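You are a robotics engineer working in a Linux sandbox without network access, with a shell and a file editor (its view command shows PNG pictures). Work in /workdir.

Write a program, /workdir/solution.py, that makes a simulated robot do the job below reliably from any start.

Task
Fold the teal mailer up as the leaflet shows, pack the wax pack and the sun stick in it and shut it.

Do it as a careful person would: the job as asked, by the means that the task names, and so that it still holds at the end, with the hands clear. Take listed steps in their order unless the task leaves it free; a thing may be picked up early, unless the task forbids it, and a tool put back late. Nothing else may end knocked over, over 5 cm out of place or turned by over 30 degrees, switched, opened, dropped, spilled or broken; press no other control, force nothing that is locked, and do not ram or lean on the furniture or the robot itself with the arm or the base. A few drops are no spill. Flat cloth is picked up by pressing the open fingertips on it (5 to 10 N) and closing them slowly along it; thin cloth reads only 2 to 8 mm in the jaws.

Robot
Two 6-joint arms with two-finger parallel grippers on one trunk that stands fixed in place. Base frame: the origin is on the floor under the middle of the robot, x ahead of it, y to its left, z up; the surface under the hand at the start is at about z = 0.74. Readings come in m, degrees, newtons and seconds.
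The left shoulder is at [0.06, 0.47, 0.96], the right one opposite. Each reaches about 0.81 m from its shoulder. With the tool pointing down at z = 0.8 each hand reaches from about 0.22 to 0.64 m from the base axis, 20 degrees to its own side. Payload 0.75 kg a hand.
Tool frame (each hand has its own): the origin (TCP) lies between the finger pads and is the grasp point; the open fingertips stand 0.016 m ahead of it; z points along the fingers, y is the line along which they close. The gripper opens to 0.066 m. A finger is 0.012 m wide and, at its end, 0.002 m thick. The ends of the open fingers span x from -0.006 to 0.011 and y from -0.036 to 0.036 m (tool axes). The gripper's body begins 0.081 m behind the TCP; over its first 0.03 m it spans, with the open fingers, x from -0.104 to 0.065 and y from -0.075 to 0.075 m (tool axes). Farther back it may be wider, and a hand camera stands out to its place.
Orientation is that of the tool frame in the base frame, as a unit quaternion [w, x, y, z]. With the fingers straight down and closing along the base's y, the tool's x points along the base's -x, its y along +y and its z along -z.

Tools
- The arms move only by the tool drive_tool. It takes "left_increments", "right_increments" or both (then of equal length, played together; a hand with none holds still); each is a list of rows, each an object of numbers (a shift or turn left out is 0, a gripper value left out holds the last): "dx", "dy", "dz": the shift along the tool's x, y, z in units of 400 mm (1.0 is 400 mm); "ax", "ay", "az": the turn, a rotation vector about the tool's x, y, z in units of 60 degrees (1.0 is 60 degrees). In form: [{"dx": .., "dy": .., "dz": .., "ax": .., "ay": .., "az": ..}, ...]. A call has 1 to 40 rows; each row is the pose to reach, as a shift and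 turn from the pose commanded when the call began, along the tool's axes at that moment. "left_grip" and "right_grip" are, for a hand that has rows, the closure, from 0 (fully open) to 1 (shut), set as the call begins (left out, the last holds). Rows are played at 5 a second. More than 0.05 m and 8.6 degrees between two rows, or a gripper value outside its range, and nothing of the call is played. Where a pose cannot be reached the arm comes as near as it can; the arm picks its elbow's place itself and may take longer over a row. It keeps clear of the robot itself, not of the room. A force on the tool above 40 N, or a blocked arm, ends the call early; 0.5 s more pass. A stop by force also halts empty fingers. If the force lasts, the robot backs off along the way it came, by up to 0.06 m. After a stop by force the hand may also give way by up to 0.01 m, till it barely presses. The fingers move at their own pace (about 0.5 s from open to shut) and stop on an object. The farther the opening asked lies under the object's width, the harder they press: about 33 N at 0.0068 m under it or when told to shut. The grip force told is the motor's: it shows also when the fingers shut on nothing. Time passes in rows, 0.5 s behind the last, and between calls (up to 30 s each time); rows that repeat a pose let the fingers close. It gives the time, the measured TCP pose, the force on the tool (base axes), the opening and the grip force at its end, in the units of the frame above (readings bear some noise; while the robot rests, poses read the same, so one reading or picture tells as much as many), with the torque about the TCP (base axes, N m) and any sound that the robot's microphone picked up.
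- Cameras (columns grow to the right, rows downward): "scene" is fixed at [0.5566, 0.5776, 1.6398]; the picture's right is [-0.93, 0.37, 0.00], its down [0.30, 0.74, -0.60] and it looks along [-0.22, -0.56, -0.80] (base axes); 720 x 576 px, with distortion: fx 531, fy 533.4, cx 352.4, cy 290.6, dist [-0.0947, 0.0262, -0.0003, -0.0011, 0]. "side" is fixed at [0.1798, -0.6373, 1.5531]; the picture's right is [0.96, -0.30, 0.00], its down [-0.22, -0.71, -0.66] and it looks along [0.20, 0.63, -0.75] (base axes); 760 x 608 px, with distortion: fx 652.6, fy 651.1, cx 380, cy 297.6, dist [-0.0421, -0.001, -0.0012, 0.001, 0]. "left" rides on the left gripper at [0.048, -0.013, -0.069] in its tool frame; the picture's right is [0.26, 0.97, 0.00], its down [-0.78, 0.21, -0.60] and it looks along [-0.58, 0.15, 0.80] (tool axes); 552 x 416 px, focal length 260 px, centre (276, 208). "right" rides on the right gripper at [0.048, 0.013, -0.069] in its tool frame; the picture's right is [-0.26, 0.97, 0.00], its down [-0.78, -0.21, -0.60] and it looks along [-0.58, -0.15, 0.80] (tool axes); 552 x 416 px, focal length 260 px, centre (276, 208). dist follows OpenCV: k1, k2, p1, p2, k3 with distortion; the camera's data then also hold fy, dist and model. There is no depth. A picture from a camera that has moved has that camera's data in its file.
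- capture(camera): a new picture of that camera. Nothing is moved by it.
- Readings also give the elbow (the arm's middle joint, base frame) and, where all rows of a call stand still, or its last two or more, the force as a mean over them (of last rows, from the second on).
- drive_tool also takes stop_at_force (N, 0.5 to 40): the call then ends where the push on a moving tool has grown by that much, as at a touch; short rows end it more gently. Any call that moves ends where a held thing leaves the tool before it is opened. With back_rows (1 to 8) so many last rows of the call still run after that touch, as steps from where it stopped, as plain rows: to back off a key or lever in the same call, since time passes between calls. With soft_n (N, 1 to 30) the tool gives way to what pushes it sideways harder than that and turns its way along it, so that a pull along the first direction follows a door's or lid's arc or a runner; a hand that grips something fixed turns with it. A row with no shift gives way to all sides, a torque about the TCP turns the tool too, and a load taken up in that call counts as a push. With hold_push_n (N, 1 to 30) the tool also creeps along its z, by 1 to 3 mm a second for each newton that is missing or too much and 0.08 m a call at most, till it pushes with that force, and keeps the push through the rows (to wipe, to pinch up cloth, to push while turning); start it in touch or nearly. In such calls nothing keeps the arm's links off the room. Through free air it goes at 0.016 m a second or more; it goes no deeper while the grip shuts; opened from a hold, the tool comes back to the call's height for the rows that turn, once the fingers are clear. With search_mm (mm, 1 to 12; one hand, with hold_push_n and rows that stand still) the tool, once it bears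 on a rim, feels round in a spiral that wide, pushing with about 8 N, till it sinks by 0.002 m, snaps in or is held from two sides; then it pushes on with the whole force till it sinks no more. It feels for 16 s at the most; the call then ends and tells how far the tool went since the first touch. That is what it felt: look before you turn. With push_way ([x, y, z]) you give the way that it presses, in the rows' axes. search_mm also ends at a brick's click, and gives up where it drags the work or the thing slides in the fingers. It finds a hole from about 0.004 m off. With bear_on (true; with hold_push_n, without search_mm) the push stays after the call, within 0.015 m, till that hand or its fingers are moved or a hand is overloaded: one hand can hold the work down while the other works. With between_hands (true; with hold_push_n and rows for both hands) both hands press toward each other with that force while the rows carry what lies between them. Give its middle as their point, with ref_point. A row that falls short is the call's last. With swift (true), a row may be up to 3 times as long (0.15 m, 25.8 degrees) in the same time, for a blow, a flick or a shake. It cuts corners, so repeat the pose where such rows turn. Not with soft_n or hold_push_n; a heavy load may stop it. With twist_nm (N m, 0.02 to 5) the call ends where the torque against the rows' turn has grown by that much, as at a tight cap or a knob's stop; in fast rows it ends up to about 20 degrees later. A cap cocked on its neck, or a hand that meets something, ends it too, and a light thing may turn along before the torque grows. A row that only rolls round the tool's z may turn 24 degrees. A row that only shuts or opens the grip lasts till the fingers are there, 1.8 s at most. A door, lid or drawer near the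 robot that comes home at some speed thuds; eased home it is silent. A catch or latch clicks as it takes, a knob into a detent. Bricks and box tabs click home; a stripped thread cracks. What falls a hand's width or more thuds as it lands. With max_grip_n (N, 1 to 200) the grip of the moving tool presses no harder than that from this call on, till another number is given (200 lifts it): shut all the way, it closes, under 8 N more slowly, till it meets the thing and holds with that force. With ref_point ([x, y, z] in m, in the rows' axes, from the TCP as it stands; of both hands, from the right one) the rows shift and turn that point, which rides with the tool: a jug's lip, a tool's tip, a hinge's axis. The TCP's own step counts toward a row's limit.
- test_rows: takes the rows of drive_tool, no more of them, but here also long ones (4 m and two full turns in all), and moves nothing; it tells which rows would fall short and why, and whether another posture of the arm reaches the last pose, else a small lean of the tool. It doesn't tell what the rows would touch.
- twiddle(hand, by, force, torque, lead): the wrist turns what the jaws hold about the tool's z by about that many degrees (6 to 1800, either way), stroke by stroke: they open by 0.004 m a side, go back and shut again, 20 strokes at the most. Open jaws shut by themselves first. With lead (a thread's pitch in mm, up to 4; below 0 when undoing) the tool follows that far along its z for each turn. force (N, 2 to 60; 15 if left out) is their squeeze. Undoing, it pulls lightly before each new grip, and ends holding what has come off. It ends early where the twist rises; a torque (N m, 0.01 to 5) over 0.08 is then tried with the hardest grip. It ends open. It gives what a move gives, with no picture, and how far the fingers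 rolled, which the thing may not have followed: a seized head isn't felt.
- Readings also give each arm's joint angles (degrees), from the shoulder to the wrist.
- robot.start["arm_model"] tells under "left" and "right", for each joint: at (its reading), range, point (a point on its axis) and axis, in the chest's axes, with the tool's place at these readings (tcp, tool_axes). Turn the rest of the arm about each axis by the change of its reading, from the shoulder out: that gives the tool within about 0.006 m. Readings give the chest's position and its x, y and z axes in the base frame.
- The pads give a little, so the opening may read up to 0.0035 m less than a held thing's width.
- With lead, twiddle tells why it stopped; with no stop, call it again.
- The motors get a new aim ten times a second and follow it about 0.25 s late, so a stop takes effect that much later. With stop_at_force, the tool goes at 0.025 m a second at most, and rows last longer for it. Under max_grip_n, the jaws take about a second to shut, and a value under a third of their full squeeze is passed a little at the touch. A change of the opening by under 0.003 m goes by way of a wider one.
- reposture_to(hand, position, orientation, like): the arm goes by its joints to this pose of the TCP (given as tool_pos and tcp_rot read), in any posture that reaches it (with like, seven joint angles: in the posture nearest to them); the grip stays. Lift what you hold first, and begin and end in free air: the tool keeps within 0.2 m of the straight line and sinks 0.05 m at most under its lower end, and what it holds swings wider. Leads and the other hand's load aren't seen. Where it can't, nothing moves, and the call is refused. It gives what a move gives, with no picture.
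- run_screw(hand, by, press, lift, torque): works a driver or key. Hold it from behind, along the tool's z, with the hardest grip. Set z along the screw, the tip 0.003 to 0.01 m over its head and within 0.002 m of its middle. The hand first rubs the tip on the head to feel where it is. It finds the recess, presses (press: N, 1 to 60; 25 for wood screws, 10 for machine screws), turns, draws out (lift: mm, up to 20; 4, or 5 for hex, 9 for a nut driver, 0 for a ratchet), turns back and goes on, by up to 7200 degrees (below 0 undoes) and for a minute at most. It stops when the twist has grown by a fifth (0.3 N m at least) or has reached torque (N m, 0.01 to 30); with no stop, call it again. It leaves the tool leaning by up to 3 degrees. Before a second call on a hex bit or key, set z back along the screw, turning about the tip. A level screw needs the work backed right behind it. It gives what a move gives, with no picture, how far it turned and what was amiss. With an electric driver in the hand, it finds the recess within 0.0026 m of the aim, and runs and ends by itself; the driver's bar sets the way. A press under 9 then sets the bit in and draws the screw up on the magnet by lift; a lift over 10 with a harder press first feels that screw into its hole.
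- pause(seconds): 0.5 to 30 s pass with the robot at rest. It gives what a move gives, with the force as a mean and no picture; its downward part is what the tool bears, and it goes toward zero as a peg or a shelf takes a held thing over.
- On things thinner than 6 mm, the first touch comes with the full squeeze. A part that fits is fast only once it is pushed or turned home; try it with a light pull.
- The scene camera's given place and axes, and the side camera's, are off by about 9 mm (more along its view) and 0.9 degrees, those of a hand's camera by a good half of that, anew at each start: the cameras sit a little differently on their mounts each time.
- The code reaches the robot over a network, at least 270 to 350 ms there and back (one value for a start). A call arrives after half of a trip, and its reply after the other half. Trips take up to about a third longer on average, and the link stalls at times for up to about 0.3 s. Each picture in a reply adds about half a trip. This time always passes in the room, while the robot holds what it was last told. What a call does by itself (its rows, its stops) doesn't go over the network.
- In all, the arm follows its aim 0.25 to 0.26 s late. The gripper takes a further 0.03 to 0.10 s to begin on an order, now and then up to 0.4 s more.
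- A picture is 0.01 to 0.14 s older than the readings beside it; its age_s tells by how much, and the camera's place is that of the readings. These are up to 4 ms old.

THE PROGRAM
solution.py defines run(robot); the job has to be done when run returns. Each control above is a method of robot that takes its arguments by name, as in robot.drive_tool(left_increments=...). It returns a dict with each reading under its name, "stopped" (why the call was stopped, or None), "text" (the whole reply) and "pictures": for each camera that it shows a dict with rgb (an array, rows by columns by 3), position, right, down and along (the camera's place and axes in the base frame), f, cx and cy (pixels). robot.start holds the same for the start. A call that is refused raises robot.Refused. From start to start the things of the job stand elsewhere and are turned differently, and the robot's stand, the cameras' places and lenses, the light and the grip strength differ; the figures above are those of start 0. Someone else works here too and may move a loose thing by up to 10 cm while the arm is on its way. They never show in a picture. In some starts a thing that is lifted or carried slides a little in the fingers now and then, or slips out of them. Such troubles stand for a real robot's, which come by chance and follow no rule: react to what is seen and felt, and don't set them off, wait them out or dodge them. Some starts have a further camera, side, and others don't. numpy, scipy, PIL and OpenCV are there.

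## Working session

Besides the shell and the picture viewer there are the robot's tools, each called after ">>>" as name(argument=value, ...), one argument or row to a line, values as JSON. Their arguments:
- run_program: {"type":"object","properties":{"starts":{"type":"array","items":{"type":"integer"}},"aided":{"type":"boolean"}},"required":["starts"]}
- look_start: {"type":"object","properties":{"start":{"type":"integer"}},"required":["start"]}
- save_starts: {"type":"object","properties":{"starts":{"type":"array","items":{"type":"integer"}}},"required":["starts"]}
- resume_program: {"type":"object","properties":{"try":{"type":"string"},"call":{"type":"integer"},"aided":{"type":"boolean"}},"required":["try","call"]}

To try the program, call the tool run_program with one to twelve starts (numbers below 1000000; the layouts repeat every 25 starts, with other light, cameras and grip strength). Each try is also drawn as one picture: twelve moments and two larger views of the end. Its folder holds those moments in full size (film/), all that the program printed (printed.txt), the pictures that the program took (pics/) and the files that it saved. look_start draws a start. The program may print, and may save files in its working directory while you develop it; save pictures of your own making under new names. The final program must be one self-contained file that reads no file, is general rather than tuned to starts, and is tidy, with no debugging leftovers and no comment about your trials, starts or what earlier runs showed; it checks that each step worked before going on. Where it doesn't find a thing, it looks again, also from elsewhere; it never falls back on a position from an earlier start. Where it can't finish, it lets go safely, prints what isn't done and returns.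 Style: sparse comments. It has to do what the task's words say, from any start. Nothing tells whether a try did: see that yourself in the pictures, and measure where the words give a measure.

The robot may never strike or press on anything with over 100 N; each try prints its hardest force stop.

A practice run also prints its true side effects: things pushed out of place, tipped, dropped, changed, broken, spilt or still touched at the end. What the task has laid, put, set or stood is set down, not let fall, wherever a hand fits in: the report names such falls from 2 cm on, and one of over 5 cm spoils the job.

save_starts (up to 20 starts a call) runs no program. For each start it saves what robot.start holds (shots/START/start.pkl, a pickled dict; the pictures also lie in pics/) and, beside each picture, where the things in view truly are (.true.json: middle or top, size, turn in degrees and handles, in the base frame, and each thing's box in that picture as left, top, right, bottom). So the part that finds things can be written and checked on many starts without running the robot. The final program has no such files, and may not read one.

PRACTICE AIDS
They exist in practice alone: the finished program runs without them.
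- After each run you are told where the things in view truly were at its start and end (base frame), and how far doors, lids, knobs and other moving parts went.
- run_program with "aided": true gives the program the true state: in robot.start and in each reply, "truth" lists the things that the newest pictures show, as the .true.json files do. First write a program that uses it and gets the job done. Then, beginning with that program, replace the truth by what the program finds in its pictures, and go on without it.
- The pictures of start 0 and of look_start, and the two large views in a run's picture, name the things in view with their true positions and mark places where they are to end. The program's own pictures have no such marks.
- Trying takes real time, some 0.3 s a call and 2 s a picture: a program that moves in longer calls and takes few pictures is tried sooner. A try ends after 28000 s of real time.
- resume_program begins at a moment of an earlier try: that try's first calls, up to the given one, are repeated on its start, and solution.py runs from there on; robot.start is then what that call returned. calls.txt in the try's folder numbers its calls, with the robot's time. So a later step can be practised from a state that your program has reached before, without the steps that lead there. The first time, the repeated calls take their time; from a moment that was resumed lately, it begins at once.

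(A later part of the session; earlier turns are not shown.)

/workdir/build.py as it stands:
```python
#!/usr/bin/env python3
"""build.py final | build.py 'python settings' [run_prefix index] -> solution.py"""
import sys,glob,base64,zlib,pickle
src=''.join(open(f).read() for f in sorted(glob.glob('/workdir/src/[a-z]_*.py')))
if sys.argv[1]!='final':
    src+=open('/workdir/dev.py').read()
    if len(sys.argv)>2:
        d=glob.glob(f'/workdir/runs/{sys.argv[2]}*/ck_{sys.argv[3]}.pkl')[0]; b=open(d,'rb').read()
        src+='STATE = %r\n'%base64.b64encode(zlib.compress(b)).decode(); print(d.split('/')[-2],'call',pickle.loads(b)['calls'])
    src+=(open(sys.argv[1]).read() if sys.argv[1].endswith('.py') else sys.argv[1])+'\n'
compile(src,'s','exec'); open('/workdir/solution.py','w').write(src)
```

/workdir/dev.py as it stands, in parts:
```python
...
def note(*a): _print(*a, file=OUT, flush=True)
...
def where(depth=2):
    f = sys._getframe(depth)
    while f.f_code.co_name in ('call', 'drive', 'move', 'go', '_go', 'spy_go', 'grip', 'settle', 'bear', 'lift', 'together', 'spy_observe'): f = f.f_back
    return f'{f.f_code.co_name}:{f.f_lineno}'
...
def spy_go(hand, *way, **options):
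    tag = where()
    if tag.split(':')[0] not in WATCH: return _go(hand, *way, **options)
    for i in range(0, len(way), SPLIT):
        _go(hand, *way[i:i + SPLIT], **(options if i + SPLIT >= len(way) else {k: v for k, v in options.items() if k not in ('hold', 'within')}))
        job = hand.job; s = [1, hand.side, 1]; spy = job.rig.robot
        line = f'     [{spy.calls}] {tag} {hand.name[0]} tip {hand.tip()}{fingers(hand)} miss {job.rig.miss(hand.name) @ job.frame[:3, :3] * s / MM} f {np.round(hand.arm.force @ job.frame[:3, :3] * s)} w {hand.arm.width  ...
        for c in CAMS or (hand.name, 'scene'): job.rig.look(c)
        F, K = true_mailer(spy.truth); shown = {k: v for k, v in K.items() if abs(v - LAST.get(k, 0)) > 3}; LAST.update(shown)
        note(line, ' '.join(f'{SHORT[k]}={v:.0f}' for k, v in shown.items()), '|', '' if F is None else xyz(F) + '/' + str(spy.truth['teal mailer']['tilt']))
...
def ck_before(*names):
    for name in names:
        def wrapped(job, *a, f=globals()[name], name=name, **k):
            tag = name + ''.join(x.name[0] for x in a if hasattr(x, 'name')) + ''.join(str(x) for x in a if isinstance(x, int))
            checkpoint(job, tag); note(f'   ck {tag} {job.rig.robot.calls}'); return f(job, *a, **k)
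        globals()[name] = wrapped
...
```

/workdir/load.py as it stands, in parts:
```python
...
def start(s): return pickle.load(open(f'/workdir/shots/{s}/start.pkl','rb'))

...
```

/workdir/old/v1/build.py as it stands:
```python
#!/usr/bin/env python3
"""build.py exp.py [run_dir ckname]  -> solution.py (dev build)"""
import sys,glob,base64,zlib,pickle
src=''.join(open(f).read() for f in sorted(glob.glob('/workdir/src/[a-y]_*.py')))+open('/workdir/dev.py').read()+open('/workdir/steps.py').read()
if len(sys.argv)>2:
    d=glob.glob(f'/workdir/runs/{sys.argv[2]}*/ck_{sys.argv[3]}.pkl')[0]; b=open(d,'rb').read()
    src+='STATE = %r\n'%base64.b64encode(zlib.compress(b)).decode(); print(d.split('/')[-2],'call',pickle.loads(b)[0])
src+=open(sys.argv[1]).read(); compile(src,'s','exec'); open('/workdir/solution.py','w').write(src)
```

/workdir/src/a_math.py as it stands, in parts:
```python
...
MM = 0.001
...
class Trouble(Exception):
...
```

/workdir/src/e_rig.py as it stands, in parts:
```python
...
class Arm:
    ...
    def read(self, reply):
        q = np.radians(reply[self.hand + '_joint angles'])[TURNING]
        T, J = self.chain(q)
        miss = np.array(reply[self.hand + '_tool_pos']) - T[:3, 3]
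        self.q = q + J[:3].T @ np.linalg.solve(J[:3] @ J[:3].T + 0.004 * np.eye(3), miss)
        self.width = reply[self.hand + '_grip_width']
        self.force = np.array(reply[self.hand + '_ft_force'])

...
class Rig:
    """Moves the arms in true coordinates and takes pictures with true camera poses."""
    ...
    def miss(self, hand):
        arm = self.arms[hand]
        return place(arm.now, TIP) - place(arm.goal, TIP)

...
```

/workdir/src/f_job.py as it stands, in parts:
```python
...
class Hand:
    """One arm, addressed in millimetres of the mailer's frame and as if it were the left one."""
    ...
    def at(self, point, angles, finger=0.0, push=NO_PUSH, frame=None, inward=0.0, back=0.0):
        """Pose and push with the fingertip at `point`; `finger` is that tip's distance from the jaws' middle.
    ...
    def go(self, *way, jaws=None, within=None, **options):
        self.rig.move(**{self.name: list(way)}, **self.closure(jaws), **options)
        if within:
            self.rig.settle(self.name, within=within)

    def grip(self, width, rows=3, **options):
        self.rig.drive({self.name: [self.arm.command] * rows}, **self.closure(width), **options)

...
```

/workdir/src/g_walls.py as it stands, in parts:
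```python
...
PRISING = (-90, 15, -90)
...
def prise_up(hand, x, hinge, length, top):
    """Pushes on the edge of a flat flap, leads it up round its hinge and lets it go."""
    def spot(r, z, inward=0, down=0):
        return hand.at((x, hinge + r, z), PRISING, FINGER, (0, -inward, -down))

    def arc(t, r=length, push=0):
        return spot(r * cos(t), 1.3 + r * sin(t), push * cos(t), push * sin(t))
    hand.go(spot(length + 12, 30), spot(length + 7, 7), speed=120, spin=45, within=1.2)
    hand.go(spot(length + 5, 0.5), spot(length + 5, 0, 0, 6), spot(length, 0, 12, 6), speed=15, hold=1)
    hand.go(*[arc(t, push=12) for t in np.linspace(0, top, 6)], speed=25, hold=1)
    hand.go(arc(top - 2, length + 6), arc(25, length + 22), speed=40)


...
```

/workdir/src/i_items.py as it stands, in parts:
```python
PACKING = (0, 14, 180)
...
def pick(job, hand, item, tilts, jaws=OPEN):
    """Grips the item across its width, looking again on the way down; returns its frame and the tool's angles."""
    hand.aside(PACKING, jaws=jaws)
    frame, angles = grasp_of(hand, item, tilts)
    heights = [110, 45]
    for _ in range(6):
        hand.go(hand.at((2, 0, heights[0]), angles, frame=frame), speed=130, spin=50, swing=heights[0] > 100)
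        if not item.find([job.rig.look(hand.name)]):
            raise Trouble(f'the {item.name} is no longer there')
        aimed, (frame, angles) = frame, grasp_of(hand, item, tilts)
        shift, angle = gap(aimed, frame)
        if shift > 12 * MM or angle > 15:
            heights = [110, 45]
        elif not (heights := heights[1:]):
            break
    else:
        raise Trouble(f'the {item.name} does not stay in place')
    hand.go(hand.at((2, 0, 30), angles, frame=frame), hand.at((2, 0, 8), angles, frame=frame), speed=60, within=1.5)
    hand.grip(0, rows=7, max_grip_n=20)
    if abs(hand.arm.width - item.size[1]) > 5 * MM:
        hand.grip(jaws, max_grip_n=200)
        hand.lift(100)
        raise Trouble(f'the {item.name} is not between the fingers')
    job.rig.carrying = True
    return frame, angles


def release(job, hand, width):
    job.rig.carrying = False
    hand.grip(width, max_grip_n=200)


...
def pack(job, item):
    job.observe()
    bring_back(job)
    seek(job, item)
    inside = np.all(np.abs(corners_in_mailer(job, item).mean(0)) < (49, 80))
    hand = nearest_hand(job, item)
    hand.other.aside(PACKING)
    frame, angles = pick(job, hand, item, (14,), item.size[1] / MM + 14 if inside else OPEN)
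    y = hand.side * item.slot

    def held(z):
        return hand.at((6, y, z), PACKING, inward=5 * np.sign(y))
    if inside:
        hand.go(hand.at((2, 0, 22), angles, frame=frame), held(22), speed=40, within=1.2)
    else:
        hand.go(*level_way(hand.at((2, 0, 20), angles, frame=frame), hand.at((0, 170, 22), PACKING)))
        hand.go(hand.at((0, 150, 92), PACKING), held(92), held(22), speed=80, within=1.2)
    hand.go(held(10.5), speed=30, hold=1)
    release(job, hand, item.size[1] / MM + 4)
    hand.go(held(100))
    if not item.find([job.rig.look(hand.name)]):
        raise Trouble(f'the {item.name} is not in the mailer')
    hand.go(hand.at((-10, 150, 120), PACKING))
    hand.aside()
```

View /workdir/tmp/m.png

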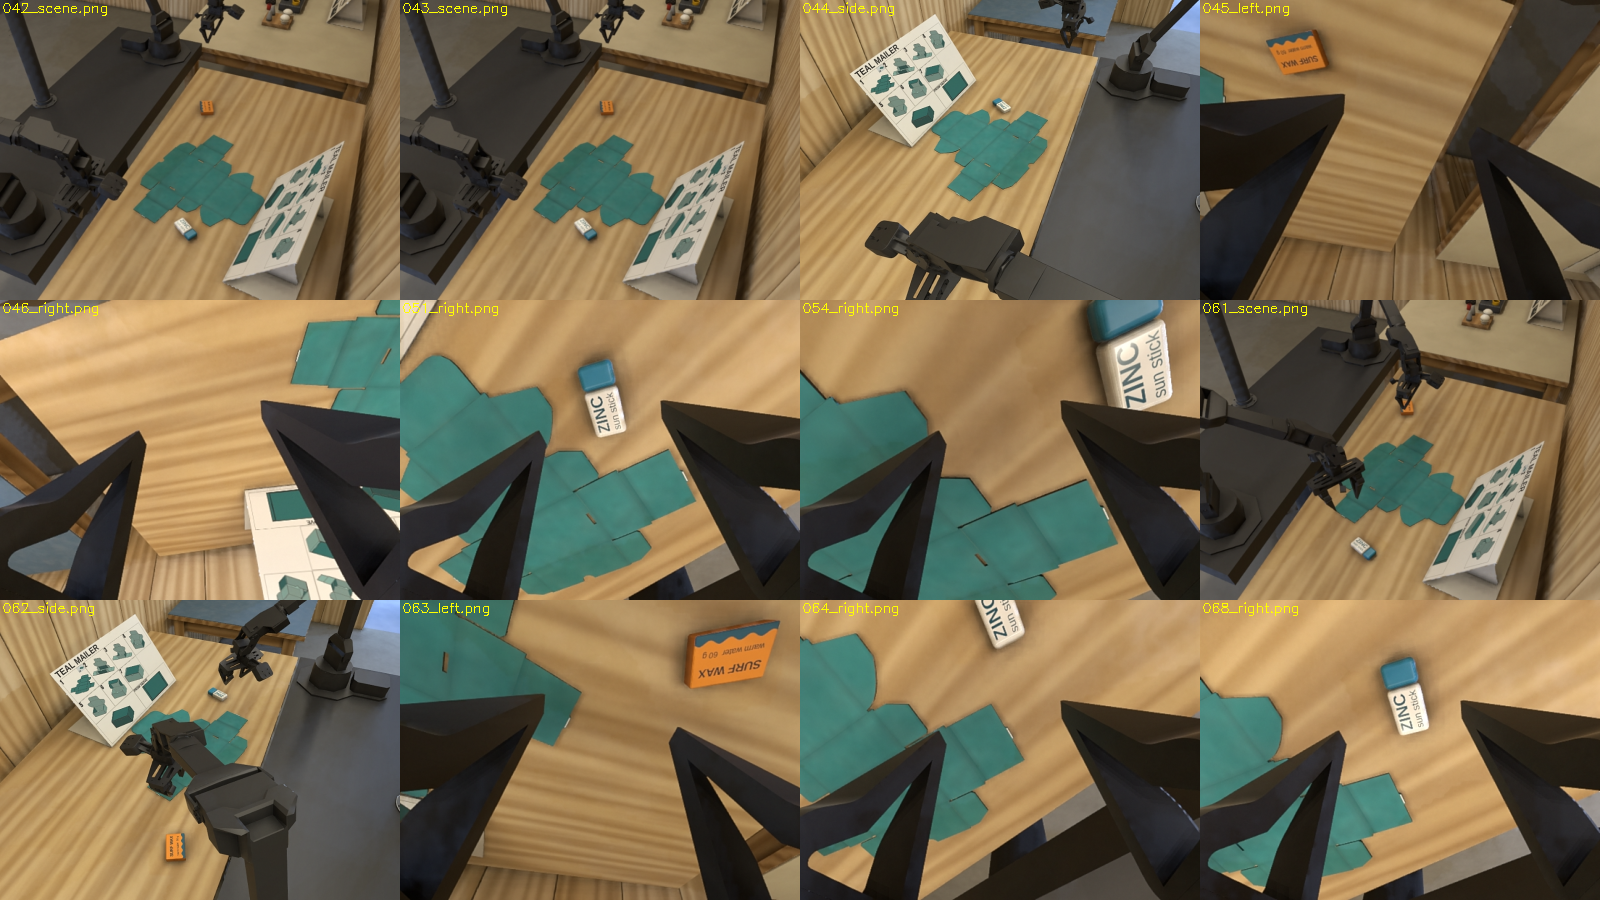

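```bash
cd /workdir; sed -n 1152p runs/066_start108/solution.py; grep -h "STOP prise" runs/*/full.txt | cut -c1-120; sed -n '/== 3/,/== 4/p' runs/066_start108/full.txt | cut -c1-110 | tail -9; for r in 102 104 105 107 110 111 113 114 115 116; do ./lg.py 066_start$r 7 8 | sed 's/![^ ]*//g; s/@[^ ]*//g; s/click.*=8/ =8/; s/w9.*click.*$//' | cut -c1-220; done
```

```text
    hand.go(spot(length + 5, 0.5), spot(length + 5, 0, 0, 6), spot(length, 0, 12, 6), speed=15, hold=1)
   [148] STOP prise_up:1149 stopped in row 9 (left hand): the force on the tool passed its limit at 40 N (the readings a
   [150] STOP prise_up:1152 stopped in row 9 (left hand): the force on the tool passed its limit at 40 N (the readings a
[162] attempt:1003  | 359 -6 1  || err 2.2 -0.4 0.2 
   [162] sun stick 0.59 433 -435 124 || err 0.5 2.2 -6.0 z=0.749 tilt=0 box: 65 -429 129
   [162] wax pack 0.83 437 443 -130 || err -1.3 1.5 -0.0 z=0.75 tilt=0 box: 83 448 -131
[169] raise_wall:1229  | 359 -6 1  || err 2.1 -0.5 0.1 
[182] lift_wall:1176 lbe=4 | 359 -6 1  || err 2.3 -0.9 0.2 
[194] lift_wall:1176 lbe=9 | 359 -6 1  || err 2.2 -1.0 0.2 
[207] lift_wall:1189 B=22 Tk=5 lbe=12 | 359 -6 1  || err 2.7 -0.0 -0.1 
[222] raise_wall:1238 B=84 Tk=1 lbe=-12 rbe=-13 | 356 -5 2  || err 2.7 -1.2 -0.0 
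== 4 raising the front wall (call 222, 448 s)
066_start102 =7[337] ·  clamp F=90 rt=-10   w2.1 · B=88  · rt=1 ri=10 · ro=43 [400] STOP latch_side row 2 (right hand): the held thing left the tool w9.1   =80 li=99 lfe=90 
066_start104 =7[301] ·  clamp F=90  w2.3 · B=89 · ro=43 rt=4 ri=3 w9.0   =80 li=99 lfe=90 lbe=107
066_start105 =7[314] · Lid=3  clamp F=87 B=69  w2.3 · B=89 Lid=-0 · li=5 rt=6 ri=5 · ro=43 w9.1   =80 li=99 lfe=90 
066_start107 =7[292] ·  clamp F=90 B=72 rt=-5  w1.7 · B=88 Lid=-0 · li=4 rt=5 ri=7 · ro=43 w8.9   =81 li=98 lfe=90
066_start110 =7[324] ·  clamp F=88 rt=-4  w1.9 · B=85 ri=0 · rt=2 ri=7 · ro=43 w8.9   =80 li=99 lfe=90 
066_start111 =7[378] ·  clamp F=89  w2.0 · B=87 · li=4 rt=5 ri=5 · ro=43 w9.1   =80 li=99 lfe=90
066_start113 =7[319] ·  clamp F=90 rt=-5  w1.7 · B=89 Lid=-0 · rt=4 · li=3 ro=43 w8.9   =80 li=99 lfe=90
066_start114 =7[294] ·  clamp F=89 B=72  w1.9 · B=88 · li=4 ri=9 · ro=43 rt=4 w9.0   =89
066_start115 =7[363] ·  clamp F=90  w1.9 · B=88 Lid=1 · rt=4 ri=5 · ro=43 w9.0   =80 li=99 lfe=90
066_start116 =7[335] ·   clamp F=89 B=73 rt=4   w2.1 · B=87 Lid=-1  · li=5  · ro=43 ri=5 rbe=95  [400] STOP latch_side row 2 (right hand): the held thing left the tool w8.8   =80 li=99 lfe=90
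```

```bash
cd /workdir; python3 - <<'E'
p='src/g_walls.py'; s=open(p).read()
s=s.replace('''    """Pushes on the edge of a flat flap, leads it up round its hinge and lets it go."""
    def spot(r, z, inward=0, down=0):
        return hand.at((x, hinge + r, z), PRISING''','''    """Feels for the table, pushes on the edge of a flat flap, leads it up round its hinge and lets it go."""
    table = 0

    def spot(r, z, inward=0, down=0):
        return hand.at((x, hinge + r, table + z), PRISING''')
s=s.replace('''    hand.go(spot(length + 5, 0.5), spot(length + 5, 0, 0, 6), spot(length, 0, 12, 6), speed=15, hold=1)
''','''    hand.go(spot(length + 5, 0.5), spot(length + 5, 0, 0, 6), speed=15, hold=1)
    table = hand.rig.miss(hand.name)[2] / MM
    hand.go(spot(length + 5, 0, 0, 6), spot(length, 0, 12, 6), speed=15, hold=1)
''')
open(p,'w').write(s)
p='src/i_items.py'; s=open(p).read()
s=s.replace("if abs(hand.arm.width - item.size[1]) > 5 * MM:","if np.abs(hand.arm.width - item.size[1:]).min() > 5 * MM:")
s=s.replace("release(job, hand, item.size[1] / MM + 4)","release(job, hand, hand.arm.width / MM + 5.5)")
open(p,'w').write(s)
p='dev.py'; s=open(p).read()
s=s.replace("for c in CAMS or (hand.name, 'scene')","for c in CAMS if CAMS is not None else (hand.name, 'scene')")
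open(p,'w').write(s)
E
cat > x3.py <<'E'
WATCH=['prise_up']; CAMS=[]; ck_before('shut_lid')
_init=Rig.__init__; VAR={}
def init(rig,robot):
    _init(rig,robot); p=robot.start['pictures']['scene']['position']
    VAR['keep']=abs(p[0]-0.246)+abs(p[1]-0.7678)<0.002; VAR['n']=int(abs(p[0]*1e4)+abs(p[2]*1e4))
    if not VAR['keep']: rig.fixed.pop('side',None)
Rig.__init__=init
_pack=pack; DROPPED=set()
def pack(job,item):
    VAR['item']=item.name; _pack(job,item)
_sg=Hand.go
def spy_go(hand,*way,_sg=_sg,**k):
    if where().startswith('pack') and len(way)==3 and not VAR['keep'] and VAR['item'] not in DROPPED:
        DROPPED.add(VAR['item']); y=(150,80,105,10,55)[(VAR['n']+2*len(DROPPED))%5]
        _sg(hand,way[0],hand.at((3,y,92),PACKING),speed=80); note('   width',round(hand.arm.width*1000,1)); hand.grip(60,rows=2)
        raise Trouble(f'TEST drop at y={y}')
    return _sg(hand,*way,**k)
Hand.go=spy_go
E
./build.py x3.py
```

```text
(no output)
```

>>> run_program(
  starts=[209,108,224,206,219,117],
  aided=true,
)

```text
start 209: the program ran to its end; ended at 2593 s after 975 calls; force stops 0; side effects: none; picture: runs/071_start209/film.png
truly, at the start (base frame, m): teal mailer middle [0.384, 0.02, 0.741], turned -50.0 degrees; wax pack middle [0.471, 0.31, 0.75], turned 126.0 degrees; teal mailer inside top [0.388, 0.023, 0.743], turned -50.0 degrees; sun stick middle [0.416, -0.298, 0.749], turned 167.0 degrees; teal mailer left wall top middle [0.287, 0.134, 0.741], turned to -0.0 degrees (shut 90.0, open 0.0); teal mailer left inner wall middle [0.265, 0.16, 0.741], turned to -0.0 degrees (shut 90.0, open 0.0); teal mailer left outer wall middle [0.31, 0.108, 0.741], turned to -0.0 degrees (shut 90.0, open 0.0); teal mailer left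 back ear middle [0.379, 0.148, 0.741], turned to 0.0 degrees (shut 90.0, open 0.0); teal mailer left lid wing middle [0.444, 0.196, 0.741], turned to 0.0 degrees (shut 90.0, open 0.0); teal mailer left front ear middle [0.259, 0.046, 0.741], turned to -0.0 degrees (shut 90.0, open 0.0); teal mailer back wall middle [0.446, 0.072, 0.741], turned to -0.0 degrees (shut 90.0, open 0.0); teal mailer front wall middle [0.324, -0.032, 0.741], turned to 0.0 degrees (shut 90.0, open 0.0); teal mailer right front ear middle [0.39, -0.108, 0.741], turned to -0.0 degrees (shut 90.0, open 0.0); teal mailer lid middle [0.506, 0.124, 0.741], turned to -0.0 degrees (shut 90.0, open 0.0); teal mailer right outer wall middle [0.459, -0.067, 0.741], turned to -0.0 degrees (shut 90.0, open 0.0); teal mailer tuck flap middle [0.563, 0.172, 0.741], turned to -0.0 degrees (shut 90.0, open 0.0)
truly, at the end (base frame, m): teal mailer middle [0.404, -0.022, 0.741], turned -88.0 degrees; teal mailer left wall top middle [0.401, 0.059, 0.804], turned to 93.6 degrees (shut 90.0, open 0.0); teal mailer right wall top middle [0.407, -0.102, 0.804], turned to 94.4 degrees (shut 90.0, open 0.0); teal mailer left outer wall middle [0.401, 0.062, 0.773], turned to 89.6 degrees (shut 90.0, open 0.0); teal mailer left front ear middle [0.371, 0.057, 0.773], turned to 89.4 degrees (shut 90.0, open 0.0); teal mailer right front ear middle [0.377, -0.103, 0.773], turned to 89.5 degrees (shut 90.0, open 0.0); teal mailer left inner wall middle [0.402, 0.055, 0.773], turned to 85.8 degrees (shut 90.0, open 0.0); teal mailer right outer wall middle [0.407, -0.105, 0.773], turned to 89.6 degrees (shut 90.0, open 0.0); teal mailer left lid wing middle [0.404, 0.048, 0.779], turned to 95.3 degrees (shut 90.0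, open 0.0); teal mailer right inner wall middle [0.407, -0.098, 0.773], turned to 84.9 degrees (shut 90.0, open 0.0); teal mailer right lid wing middle [0.409, -0.093, 0.779], turned to 91.6 degrees (shut 90.0, open 0.0); teal mailer lid middle [0.405, -0.022, 0.802], turned to 91.7 degrees (shut 90.0, open 0.0); teal mailer tuck flap middle [0.358, -0.023, 0.772], turned to 87.7 degrees (shut 90.0, open 0.0); teal mailer front wall middle [0.353, -0.023, 0.773], turned to 84.8 degrees (shut 90.0, open 0.0); teal mailer back wall middle [0.453, -0.02, 0.773], turned to 91.0 degrees (shut 90.0, open 0.0); leaflet middle [0.79, 0.153, 0.873], turned -101.0 degrees
truly, parts that move: teal mailer left wall top turns from 90 (shut) to 0 (open) degrees: -0 at the start, -0.4 to 99.7 on the way, 93.6 at the end; teal mailer left inner wall turns from 90 (shut) to 0 (open) degrees: -0 at the start, -0.3 to 109.1 on the way, 85.8 at the end; teal mailer left outer wall turns from 90 (shut) to 0 (open) degrees: -0 at the start, -1 to 90.6 on the way, 89.6 at the end; teal mailer left back ear turns from 90 (shut) to 0 (open) degrees: 0 at the start, -39.4 to 167.7 on the way, 89.4 at the end; teal mailer left lid wing turns from 90 (shut) to 0 (open) degrees: 0 at the start, 0 to 172 on the way, 95.3 at the end; teal mailer left front ear turns from 90 (shut) to 0 (open) degrees: -0 at the start, -16.2 to 154.4 on the way, 89.4 at the end; teal mailer back wall turns from 90 (shut) to 0 (open) degrees: -0 at the start, -0.1 to 91.6 on the way, 91 at the end; teal mailer front wall turns from 90 (shut) to 0 (open) degrees: 0 at the start, 0 to 143.7 on the way, 84.8 at the end
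[57] making room for the sun stick: a move was stopped: stopped in row 9 (right hand): the held thing left the tool; the commanded pose is now the measured one
[209] raising the back wall: the right back ear stayed flat
[600] folding the left side: the side flap stayed flat
[975] Not done: shutting the lid
calls 975 clock 2591.0 F=85 B=91 Lid=92 Tk=88 lo=90 lt=95 li=84 lfe=92 lbe=90 lw=95 ro=90 rt=95 ri=84 rfe=90 rbe=89 rw=92

start 108: the program ran to its end; ended at 1349 s after 618 calls; force stops 1, the hardest at 40 N; side effects: none; picture: runs/071_start108/film.png
truly, at the start (base frame, m): teal mailer middle [0.435, -0.075, 0.741], turned 27.0 degrees; wax pack middle [0.614, 0.245, 0.75], turned -149.0 degrees; teal mailer inside top [0.433, -0.072, 0.743], turned 27.0 degrees; sun stick middle [0.434, -0.28, 0.749], turned 159.0 degrees; teal mailer left wall top middle [0.301, -0.143, 0.741], turned to -0.0 degrees (shut 90.0, open 0.0); teal mailer left outer wall middle [0.332, -0.127, 0.741], turned to -0.0 degrees (shut 90.0, open 0.0); teal mailer left inner wall middle [0.271, -0.159, 0.741], turned to -0.0 degrees (shut 90.0, open 0.0); teal mailer left front ear middle [0.38, -0.192, 0.741], turned to -0.0 degrees (shut 90.0, open 0.0); teal mailer left back ear middle [0.309, -0.051, 0.741], turned to 0.0 degrees (shut 90.0, open 0.0); teal mailer front wall middle [0.471, -0.147, 0.741], turned to 0.0 degrees (shut 90.0, open 0.0); teal mailer back wall middle [0.398, -0.003, 0.741], turned to -0.0 degrees (shut 90.0, open 0.0); teal mailer left lid wing middle [0.278, 0.023, 0.741], turned to 0.0 degrees (shut 90.0, open 0.0); teal mailer lid middle [0.362, 0.067, 0.741], turned to -0.0 degrees (shut 90.0, open 0.0); teal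 mailer right front ear middle [0.561, -0.1, 0.741], turned to -0.0 degrees (shut 90.0, open 0.0); teal mailer right outer wall middle [0.537, -0.023, 0.741], turned to -0.0 degrees (shut 90.0, open 0.0); teal mailer right back ear middle [0.489, 0.041, 0.741], turned to 0.0 degrees (shut 90.0, open 0.0)
truly, at the end (base frame, m): teal mailer middle [0.402, -0.032, 0.742], turned -85.0 degrees; wax pack middle [0.439, 0.445, 0.75], turned -130.0 degrees; teal mailer inside top [0.406, -0.032, 0.743], turned -85.0 degrees; sun stick middle [0.408, -0.134, 0.749], turned -175.0 degrees; teal mailer left lid wing middle [0.447, 0.066, 0.851], turned to -0.4 degrees (shut 90.0, open 0.0); teal mailer right lid wing middle [0.462, -0.123, 0.851], turned to -0.8 degrees (shut 90.0, open 0.0); teal mailer right wall top middle [0.408, -0.112, 0.805], turned to 88.9 degrees (shut 90.0, open 0.0); teal mailer left wall top middle [0.395, 0.048, 0.804], turned to 94.8 degrees (shut 90.0, open 0.0); teal mailer right front ear middle [0.38, -0.115, 0.772], turned to 89.4 degrees (shut 90.0, open 0.0); teal mailer right outer wall middle [0.408, -0.116, 0.773], turned to 89.5 degrees (shut 90.0, open 0.0); teal mailer right inner wall middle [0.408, -0.109, 0.774], turned to 90.4 degrees (shut 90.0, open 0.0); teal mailer left outer wall middle [0.395, 0.051, 0.773], turned to 89.6 degrees (shut 90.0, open 0.0); teal mailer left front ear middle [0.367, 0.045, 0.772], turned to 89.4 degrees (shut 90.0, open 0.0); teal mailer left inner wall middle [0.395, 0.044, 0.773], turned to 84.5 degrees (shut 90.0, open 0.0); teal mailer left back ear middle [0.424, 0.05, 0.773], turned to 89.4 degrees (shut 90.0, open 0.0); teal mailer right back ear middle [0.437, -0.11, 0.773], turned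 to 89.4 degrees (shut 90.0, open 0.0)
truly, parts that move: teal mailer left wall top turns from 90 (shut) to 0 (open) degrees: -0 at the start, -0 to 98.1 on the way, 94.8 at the end; teal mailer left outer wall turns from 90 (shut) to 0 (open) degrees: -0 at the start, -2.2 to 90.6 on the way, 89.6 at the end; teal mailer left inner wall turns from 90 (shut) to 0 (open) degrees: -0 at the start, -0 to 108.9 on the way, 84.5 at the end; teal mailer left front ear turns from 90 (shut) to 0 (open) degrees: -0 at the start, -8.7 to 162.7 on the way, 89.4 at the end; teal mailer left back ear turns from 90 (shut) to 0 (open) degrees: 0 at the start, -39.2 to 172 on the way, 89.4 at the end; teal mailer front wall turns from 90 (shut) to 0 (open) degrees: 0 at the start, -0.1 to 140.3 on the way, 88.8 at the end; teal mailer back wall turns from 90 (shut) to 0 (open) degrees: -0 at the start, -0.1 to 86.6 on the way, 86.5 at the end; teal mailer left lid wing turns from 90 (shut) to 0 (open) degrees: 0 at the start, -1.5 to 1.5 on the way, -0.4 at the end
   [140] STOP prise_up:1172 stopped in row 5 (left hand): the force on the tool passed its limit at 40 N (the readings are from after the stop); the commanded pose is now the mea
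[140] raising the back wall: a move was stopped: stopped in row 5 (left hand): the force on the tool passed its limit at 40 N (the readings are from after the stop); the commanded pose is now the measured one
[514] packing the sun stick: TEST drop at y=105
[538] packing the sun stick: the sun stick is not between the fingers
[562] packing the sun stick: the sun stick is not between the fingers
[585] packing the sun stick: the sun stick is not between the fingers
[610] packing the sun stick: the sun stick is not between the fingers
[618] Not done: packing the sun stick; packing the wax pack; folding the wings and the tuck; shutting the lid
calls 618 clock 1347.4 F=89 B=86 Lid=3 Tk=1 lo=88 lt=95 li=84 lfe=90 lbe=89 lw=1 ro=90 rt=91 ri=88 rfe=90 rbe=89 rw=0

start 224: the program ran to its end; ended at 1680 s after 724 calls; force stops 0; side effects: none; picture: runs/071_start224/film.png
truly, at the start (base frame, m): teal mailer middle [0.405, -0.14, 0.741], turned -46.0 degrees; wax pack middle [0.528, 0.328, 0.75], turned 174.0 degrees; teal mailer inside top [0.408, -0.137, 0.743], turned -46.0 degrees; sun stick middle [0.331, -0.313, 0.749], turned 99.0 degrees; teal mailer right front ear middle [0.419, -0.268, 0.741], turned to -0.0 degrees (shut 90.0, open 0.0); teal mailer right wall top middle [0.51, -0.248, 0.741], turned to -0.0 degrees (shut 90.0, open 0.0); teal mailer right outer wall middle [0.485, -0.223, 0.741], turned to -0.0 degrees (shut 90.0, open 0.0); teal mailer right inner wall middle [0.533, -0.272, 0.741], turned to -0.0 degrees (shut 90.0, open 0.0); teal mailer front wall middle [0.348, -0.196, 0.741], turned to 0.0 degrees (shut 90.0, open 0.0); teal mailer right back ear middle [0.532, -0.158, 0.741], turned to 0.0 degrees (shut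 90.0, open 0.0); teal mailer left back ear middle [0.392, -0.012, 0.741], turned to 0.0 degrees (shut 90.0, open 0.0); teal mailer left inner wall middle [0.277, -0.008, 0.741], turned to -0.0 degrees (shut 90.0, open 0.0); teal mailer left lid wing middle [0.453, 0.039, 0.741], turned to 0.0 degrees (shut 90.0, open 0.0); teal mailer left wall top middle [0.301, -0.033, 0.741], turned to -0.0 degrees (shut 90.0, open 0.0); teal mailer left outer wall middle [0.325, -0.058, 0.741], turned to -0.0 degrees (shut 90.0, open 0.0); teal mailer back wall middle [0.463, -0.084, 0.741], turned to -0.0 degrees (shut 90.0, open 0.0)
truly, at the end (base frame, m): teal mailer middle [0.396, -0.022, 0.741], turned -85.0 degrees; wax pack middle [0.393, -0.005, 0.763], turned -172.0 degrees; teal mailer inside top [0.4, -0.022, 0.743], turned -85.0 degrees; sun stick middle [0.405, -0.039, 0.752], turned -172.0 degrees; teal mailer left wall top middle [0.389, 0.058, 0.805], turned to 90.4 degrees (shut 90.0, open 0.0); teal mailer right wall top middle [0.403, -0.102, 0.804], turned to 94.6 degrees (shut 90.0, open 0.0); teal mailer left outer wall middle [0.389, 0.061, 0.773], turned to 89.6 degrees (shut 90.0, open 0.0); teal mailer left front ear middle [0.359, 0.055, 0.773], turned to 89.4 degrees (shut 90.0, open 0.0); teal mailer left inner wall middle [0.389, 0.054, 0.774], turned to 89.0 degrees (shut 90.0, open 0.0); teal mailer left back ear middle [0.416, 0.06, 0.771], turned to 89.4 degrees (shut 90.0, open 0.0); teal mailer right front ear middle [0.373, -0.105, 0.773], turned to 89.4 degrees (shut 90.0, open 0.0); teal mailer left lid wing middle [0.392, 0.049, 0.779], turned to 92.0 degrees (shut 90.0, open 0.0); teal mailer right outer wall middle [0.404, -0.105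, 0.773], turned to 89.6 degrees (shut 90.0, open 0.0); teal mailer right inner wall middle [0.403, -0.098, 0.773], turned to 84.8 degrees (shut 90.0, open 0.0); teal mailer right lid wing middle [0.404, -0.092, 0.779], turned to 93.4 degrees (shut 90.0, open 0.0); teal mailer right back ear middle [0.43, -0.1, 0.771], turned to 89.4 degrees (shut 90.0, open 0.0)
truly, parts that move: teal mailer right front ear turns from 90 (shut) to 0 (open) degrees: -0 at the start, -11.4 to 155.4 on the way, 89.4 at the end; teal mailer right wall top turns from 90 (shut) to 0 (open) degrees: -0 at the start, -0 to 99.4 on the way, 94.6 at the end; teal mailer right outer wall turns from 90 (shut) to 0 (open) degrees: -0 at the start, -0.2 to 90.6 on the way, 89.6 at the end; teal mailer right inner wall turns from 90 (shut) to 0 (open) degrees: -0 at the start, -0 to 107.7 on the way, 84.8 at the end; teal mailer front wall turns from 90 (shut) to 0 (open) degrees: 0 at the start, 0 to 142 on the way, 85.7 at the end; teal mailer right back ear turns from 90 (shut) to 0 (open) degrees: 0 at the start, -33.8 to 172 on the way, 89.4 at the end; teal mailer left back ear turns from 90 (shut) to 0 (open) degrees: 0 at the start, -33.4 to 166.6 on the way, 89.4 at the end; teal mailer left inner wall turns from 90 (shut) to 0 (open) degrees: -0 at the start, -0 to 109 on the way, 89 at the end
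[139] raising the back wall: the right back ear stayed flat
[194] raising the back wall: the right back ear stayed flat
[541] packing the sun stick: TEST drop at y=105
[607] packing the wax pack: TEST drop at y=55
[724] The mailer is folded, packed and shut.
calls 724 clock 1677.8 F=88 B=91 Lid=87 Tk=90 lo=88 lt=90 li=89 lfe=90 lbe=89 lw=92 ro=90 rt=95 ri=84 rfe=89 rbe=89 rw=93

start 206: the program ran to its end; ended at 709 s after 270 calls; force stops 2, the hardest at 40 N; side effects: none; picture: runs/071_start206/film.png
truly, at the start (base frame, m): teal mailer middle [0.37, 0.003, 0.741], turned -113.0 degrees; wax pack middle [0.418, 0.376, 0.75], turned -17.0 degrees; teal mailer inside top [0.373, 0.001, 0.743], turned -113.0 degrees; sun stick middle [0.482, -0.311, 0.749], turned -20.0 degrees; teal mailer right outer wall middle [0.325, -0.103, 0.741], turned to -0.0 degrees (shut 90.0, open 0.0); teal mailer right wall top middle [0.312, -0.135, 0.741], turned to -0.0 degrees (shut 90.0, open 0.0); teal mailer right back ear middle [0.403, -0.121, 0.741], turned to 0.0 degrees (shut 90.0, open 0.0); teal mailer right inner wall middle [0.298, -0.167, 0.741], turned to -0.0 degrees (shut 90.0, open 0.0); teal mailer right front ear middle [0.258, -0.06, 0.741], turned to -0.0 degrees (shut 90.0, open 0.0); teal mailer back wall middle [0.444, -0.029, 0.741], turned to -0.0 degrees (shut 90.0, open 0.0); teal mailer right lid wing middle [0.479, -0.147, 0.741], turned to 0.0 degrees (shut 90.0, open 0.0); teal mailer front wall middle [0.296, 0.034, 0.741], turned to 0.0 degrees (shut 90.0, open 0.0); teal mailer left front ear middle [0.336, 0.127, 0.741], turned to -0.0 degrees (shut 90.0, open 0.0); teal mailer lid middle [0.517, -0.059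, 0.741], turned to -0.0 degrees (shut 90.0, open 0.0); teal mailer left outer wall middle [0.414, 0.109, 0.741], turned to -0.0 degrees (shut 90.0, open 0.0); teal mailer left wall top middle [0.428, 0.141, 0.741], turned to -0.0 degrees (shut 90.0, open 0.0)
truly, at the end (base frame, m): teal mailer middle [0.35, 0.005, 0.756], turned -89.0 degrees; wax pack middle [0.438, 0.427, 0.75], turned -130.0 degrees; teal mailer inside top [0.354, 0.005, 0.757], turned -89.0 degrees; sun stick middle [0.437, -0.443, 0.749], turned -55.0 degrees; teal mailer left inner wall middle [0.345, 0.189, 0.755], turned to 0.6 degrees (shut 90.0, open 0.0); teal mailer left wall top middle [0.346, 0.155, 0.755], turned to 0.8 degrees (shut 90.0, open 0.0); teal mailer right inner wall middle [0.353, -0.179, 0.755], turned to 0.1 degrees (shut 90.0, open 0.0); teal mailer right wall top middle [0.353, -0.145, 0.755], turned to -0.1 degrees (shut 90.0, open 0.0); teal mailer left outer wall middle [0.347, 0.12, 0.756], turned to -2.6 degrees (shut 90.0, open 0.0); teal mailer left front ear middle [0.272, 0.105, 0.78], turned to 0.0 degrees (shut 90.0, open 0.0); teal mailer right outer wall middle [0.352, -0.11, 0.755], turned to 0.7 degrees (shut 90.0, open 0.0); teal mailer left back ear middle [0.425, 0.097, 0.762], turned to 59.2 degrees (shut 90.0, open 0.0); teal mailer right front ear middle [0.276, -0.098, 0.778], turned to 1.2 degrees (shut 90.0, open 0.0); teal mailer right back ear middle [0.429, -0.095, 0.742], turned to 0.3 degrees (shut 90.0, open 0.0); teal mailer left lid wing middle [0.505, 0.103, 0.744], turned to 1.0 degrees (shut 90.0, open 0.0); teal mailer front wall middle [0.273, 0.004, 0.779], turned to 1.3 degrees (shut 90.0, open 0.0)
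truly, parts that move: teal mailer right outer wall turns from 90 (shut) to 0 (open) degrees: -0 at the start, -0.2 to 7.5 on the way, 0.7 at the end; teal mailer right wall top turns from 90 (shut) to 0 (open) degrees: -0 at the start, -1.5 to 3.6 on the way, -0.1 at the end; teal mailer right back ear turns from 90 (shut) to 0 (open) degrees: 0 at the start, -3.5 to 1.4 on the way, 0.3 at the end; teal mailer right inner wall turns from 90 (shut) to 0 (open) degrees: -0 at the start, -0 to 2.5 on the way, 0.1 at the end; teal mailer right front ear turns from 90 (shut) to 0 (open) degrees: -0 at the start, -0 to 3 on the way, 1.2 at the end; teal mailer back wall turns from 90 (shut) to 0 (open) degrees: -0 at the start, -0.1 to 61.8 on the way, 16.4 at the end; teal mailer right lid wing turns from 90 (shut) to 0 (open) degrees: 0 at the start, 0 to 0.5 on the way, 0.4 at the end; teal mailer front wall turns from 90 (shut) to 0 (open) degrees: 0 at the start, 0 to 2 on the way, 1.3 at the end
[4] finding the mailer: the flat mailer is not to be seen
[133] raising the back wall: the back wall stayed flat
   [180] STOP crease_back:1219 stopped in row 10 (left hand): the force on the tool passed its limit at 40 N (the readings are from after the stop); the commanded pose is now the me
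[180] raising the back wall: a move was stopped: stopped in row 10 (left hand): the force on the tool passed its limit at 40 N (the readings are from after the stop); the commanded pose is now the measured one
   [259] STOP lift_wall:1205 stopped in row 10 (left hand): the force on the tool passed its limit at 40 N (the readings are from after the stop); the commanded pose is now the me
[259] raising the back wall: a move was stopped: stopped in row 10 (left hand): the force on the tool passed its limit at 40 N (the readings are from after the stop); the commanded pose is now the measured one
[270] Not done: raising the back wall; raising the front wall; folding the left ears; folding the right ears; folding the right side; folding the left side; packing the sun stick; packing the wax pack; folding the wings and the tuck; shutting the lid
calls 270 clock 707.6 F=1 B=1 Lid=-14 Tk=104 lo=10 lt=-14 li=-11 lfe=-1 lbe=59 lw=0 ro=-11 rt=23 ri=0 rfe=0 rbe=17 rw=22

start 219: the program ran to its end; ended at 816 s after 309 calls; force stops 0; side effects: none; picture: runs/071_start219/film.png
truly, at the start (base frame, m): teal mailer middle [0.412, -0.06, 0.741], turned 102.0 degrees; wax pack middle [0.317, 0.288, 0.75], turned 150.0 degrees; teal mailer inside top [0.408, -0.061, 0.743], turned 102.0 degrees; sun stick middle [0.355, -0.314, 0.749], turned -104.0 degrees; teal mailer left back ear middle [0.356, -0.176, 0.741], turned to 0.0 degrees (shut 90.0, open 0.0); teal mailer left wall top middle [0.444, -0.206, 0.741], turned to -0.0 degrees (shut 90.0, open 0.0); teal mailer left outer wall middle [0.436, -0.172, 0.741], turned to -0.0 degrees (shut 90.0, open 0.0); teal mailer left inner wall middle [0.451, -0.239, 0.741], turned to -0.0 degrees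 (shut 90.0, open 0.0); teal mailer left lid wing middle [0.277, -0.187, 0.741], turned to 0.0 degrees (shut 90.0, open 0.0); teal mailer left front ear middle [0.511, -0.142, 0.741], turned to -0.0 degrees (shut 90.0, open 0.0); teal mailer back wall middle [0.333, -0.077, 0.741], turned to -0.0 degrees (shut 90.0, open 0.0); teal mailer lid middle [0.256, -0.094, 0.741], turned to -0.0 degrees (shut 90.0, open 0.0); teal mailer front wall middle [0.49, -0.043, 0.741], turned to 0.0 degrees (shut 90.0, open 0.0); teal mailer right back ear middle [0.313, 0.022, 0.741], turned to 0.0 degrees (shut 90.0, open 0.0); teal mailer right inner wall middle [0.372, 0.12, 0.741], turned to -0.0 degrees (shut 90.0, open 0.0); teal mailer right lid wing middle [0.236, -0.001, 0.741], turned to 0.0 degrees (shut 90.0, open 0.0)
truly, at the end (base frame, m): teal mailer middle [0.481, -0.057, 0.742], turned 9.0 degrees; wax pack middle [0.436, 0.44, 0.75], turned 58.0 degrees; teal mailer inside top [0.481, -0.053, 0.743], turned 9.0 degrees; sun stick middle [0.433, -0.432, 0.749], turned -54.0 degrees; teal mailer tuck flap middle [0.447, 0.175, 0.742], turned to 0.0 degrees (shut 90.0, open 0.0); teal mailer left front ear middle [0.393, -0.15, 0.742], turned to 0.2 degrees (shut 90.0, open 0.0); teal mailer lid middle [0.458, 0.101, 0.742], turned to 0.1 degrees (shut 90.0, open 0.0); teal mailer front wall middle [0.493, -0.136, 0.742], turned to 0.1 degrees (shut 90.0, open 0.0); teal mailer left lid wing middle [0.364, 0.086, 0.742], turned to 0.2 degrees (shut 90.0, open 0.0); teal mailer right lid wing middle [0.552, 0.114, 0.742], turned to 0.1 degrees (shut 90.0, open 0.0); teal mailer left outer wall middle [0.368, -0.074, 0.742], turned to 0.1 degrees (shut 90.0, open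 0.0); teal mailer left wall top middle [0.333, -0.079, 0.742], turned to 1.3 degrees (shut 90.0, open 0.0); teal mailer left inner wall middle [0.3, -0.084, 0.742], turned to 0.1 degrees (shut 90.0, open 0.0); teal mailer back wall middle [0.469, 0.023, 0.742], turned to 0.0 degrees (shut 90.0, open 0.0); teal mailer right front ear middle [0.593, -0.12, 0.742], turned to 0.1 degrees (shut 90.0, open 0.0); teal mailer left back ear middle [0.369, 0.006, 0.742], turned to 0.0 degrees (shut 90.0, open 0.0)
truly, parts that move: teal mailer left back ear turns from 90 (shut) to 0 (open) degrees: 0 at the start, 0 to 0.2 on the way, 0 at the end; teal mailer left wall top turns from 90 (shut) to 0 (open) degrees: -0 at the start, -0.3 to 1.4 on the way, 1.3 at the end; teal mailer left outer wall turns from 90 (shut) to 0 (open) degrees: -0 at the start, -0.2 to 0.2 on the way, 0.1 at the end; teal mailer left inner wall turns from 90 (shut) to 0 (open) degrees: -0 at the start, -0 to 0.4 on the way, 0.1 at the end; teal mailer left lid wing turns from 90 (shut) to 0 (open) degrees: 0 at the start, 0 to 0.3 on the way, 0.2 at the end; teal mailer left front ear turns from 90 (shut) to 0 (open) degrees: -0 at the start, -0 to 0.2 on the way, 0.2 at the end; teal mailer back wall turns from 90 (shut) to 0 (open) degrees: -0 at the start, -0.1 to 0.1 on the way, 0 at the end; teal mailer lid turns from 90 (shut) to 0 (open) degrees: -0 at the start, -0.1 to 0.2 on the way, 0.1 at the end
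[4] finding the mailer: the flat mailer is not to be seen
[60] raising the front wall: the mailer lies out of reach
[146] raising the front wall: the front wall stayed flat
[214] raising the front wall: the front wall stayed flat
[258] raising the front wall: the front wall stayed flat
[298] raising the front wall: the front wall stayed flat
[309] Not done: raising the front wall; folding the left ears; folding the right ears; folding the right side; folding the left side; packing the sun stick; packing the wax pack; folding the wings and the tuck; shutting the lid
calls 309 clock 814.3 F=0 B=0 Lid=0 Tk=0 lo=0 lt=-16 li=60 lfe=-0 lbe=-22 lw=136 ro=7 rt=138 ri=20 rfe=0 rbe=-28 rw=0

start 117: the program ran to its end; ended at 1355 s after 615 calls; force stops 0; side effects: none; picture: runs/071_start117/film.png
truly, at the start (base frame, m): teal mailer middle [0.505, -0.022, 0.741], turned 98.0 degrees; wax pack middle [0.457, 0.368, 0.75], turned 24.0 degrees; teal mailer inside top [0.501, -0.023, 0.743], turned 98.0 degrees; sun stick middle [0.339, -0.35, 0.749], turned -66.0 degrees; teal mailer right lid wing middle [0.335, 0.051, 0.741], turned to 0.0 degrees (shut 90.0, open 0.0); teal mailer left lid wing middle [0.36, -0.137, 0.741], turned to 0.0 degrees (shut 90.0, open 0.0); teal mailer right back ear middle [0.413, 0.068, 0.741], turned to 0.0 degrees (shut 90.0, open 0.0); teal mailer tuck flap middle [0.272, -0.053, 0.741], turned to -0.0 degrees (shut 90.0, open 0.0); teal mailer lid middle [0.347, -0.043, 0.741], turned to -0.0 degrees (shut 90.0, open 0.0); teal mailer left back ear middle [0.44, -0.133, 0.741], turned to 0.0 degrees (shut 90.0, open 0.0); teal mailer right inner wall middle [0.481, 0.16, 0.741], turned to -0.0 degrees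 (shut 90.0, open 0.0); teal mailer right wall top middle [0.485, 0.126, 0.741], turned to -0.0 degrees (shut 90.0, open 0.0); teal mailer right outer wall middle [0.49, 0.092, 0.741], turned to -0.0 degrees (shut 90.0, open 0.0); teal mailer back wall middle [0.425, -0.033, 0.741], turned to -0.0 degrees (shut 90.0, open 0.0); teal mailer left outer wall middle [0.52, -0.136, 0.741], turned to -0.0 degrees (shut 90.0, open 0.0); teal mailer left wall top middle [0.525, -0.171, 0.741], turned to -0.0 degrees (shut 90.0, open 0.0)
truly, at the end (base frame, m): teal mailer middle [0.394, -0.035, 0.741], turned -89.0 degrees; wax pack middle [0.435, 0.433, 0.75], turned 50.0 degrees; teal mailer inside top [0.398, -0.035, 0.743], turned -89.0 degrees; sun stick middle [0.397, -0.137, 0.749], turned 1.0 degrees; teal mailer right lid wing middle [0.449, -0.129, 0.851], turned to -0.5 degrees (shut 90.0, open 0.0); teal mailer left lid wing middle [0.445, 0.061, 0.851], turned to 0.7 degrees (shut 90.0, open 0.0); teal mailer right wall top middle [0.395, -0.115, 0.805], turned to 89.4 degrees (shut 90.0, open 0.0); teal mailer left wall top middle [0.392, 0.045, 0.804], turned to 91.4 degrees (shut 90.0, open 0.0); teal mailer right outer wall middle [0.395, -0.119, 0.773], turned to 89.5 degrees (shut 90.0, open 0.0); teal mailer right front ear middle [0.367, -0.116, 0.772], turned to 89.4 degrees (shut 90.0, open 0.0); teal mailer right inner wall middle [0.395, -0.111, 0.774], turned to 89.9 degrees (shut 90.0, open 0.0); teal mailer right back ear middle [0.424, -0.115, 0.772], turned to 89.4 degrees (shut 90.0, open 0.0); teal mailer left outer wall middle [0.392, 0.048, 0.773], turned to 89.5 degrees (shut 90.0, open 0.0); teal mailer left front ear middle [0.364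, 0.044, 0.772], turned to 89.4 degrees (shut 90.0, open 0.0); teal mailer left inner wall middle [0.392, 0.041, 0.774], turned to 88.0 degrees (shut 90.0, open 0.0); teal mailer left back ear middle [0.421, 0.046, 0.772], turned to 89.4 degrees (shut 90.0, open 0.0)
truly, parts that move: teal mailer right lid wing turns from 90 (shut) to 0 (open) degrees: 0 at the start, -0.8 to 0.3 on the way, -0.5 at the end; teal mailer left lid wing turns from 90 (shut) to 0 (open) degrees: 0 at the start, 0 to 1.5 on the way, 0.7 at the end; teal mailer right back ear turns from 90 (shut) to 0 (open) degrees: 0 at the start, -34.3 to 169.8 on the way, 89.4 at the end; teal mailer tuck flap turns from 90 (shut) to 0 (open) degrees: -0 at the start, -0 to 0.4 on the way, 0.2 at the end; teal mailer lid turns from 90 (shut) to 0 (open) degrees: -0 at the start, -6.4 to 14 on the way, -0.2 at the end; teal mailer left back ear turns from 90 (shut) to 0 (open) degrees: 0 at the start, -34.9 to 167.2 on the way, 89.4 at the end; teal mailer right inner wall turns from 90 (shut) to 0 (open) degrees: -0 at the start, -0 to 108.1 on the way, 89.9 at the end; teal mailer right wall top turns from 90 (shut) to 0 (open) degrees: -0 at the start, -0 to 99.2 on the way, 89.4 at the end
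[57] making room for the wax pack: the wax pack is no longer there
[510] packing the sun stick: TEST drop at y=105
[532] packing the sun stick: the sun stick is not between the fingers
[557] packing the sun stick: the sun stick is not between the fingers
[582] packing the sun stick: the sun stick is not between the fingers
[607] packing the sun stick: the sun stick is not between the fingers
[615] Not done: packing the sun stick; packing the wax pack; folding the wings and the tuck; shutting the lid
calls 615 clock 1353.3 F=90 B=88 Lid=-2 Tk=0 lo=88 lt=91 li=88 lfe=90 lbe=89 lw=2 ro=90 rt=89 ri=90 rfe=90 rbe=89 rw=1
```

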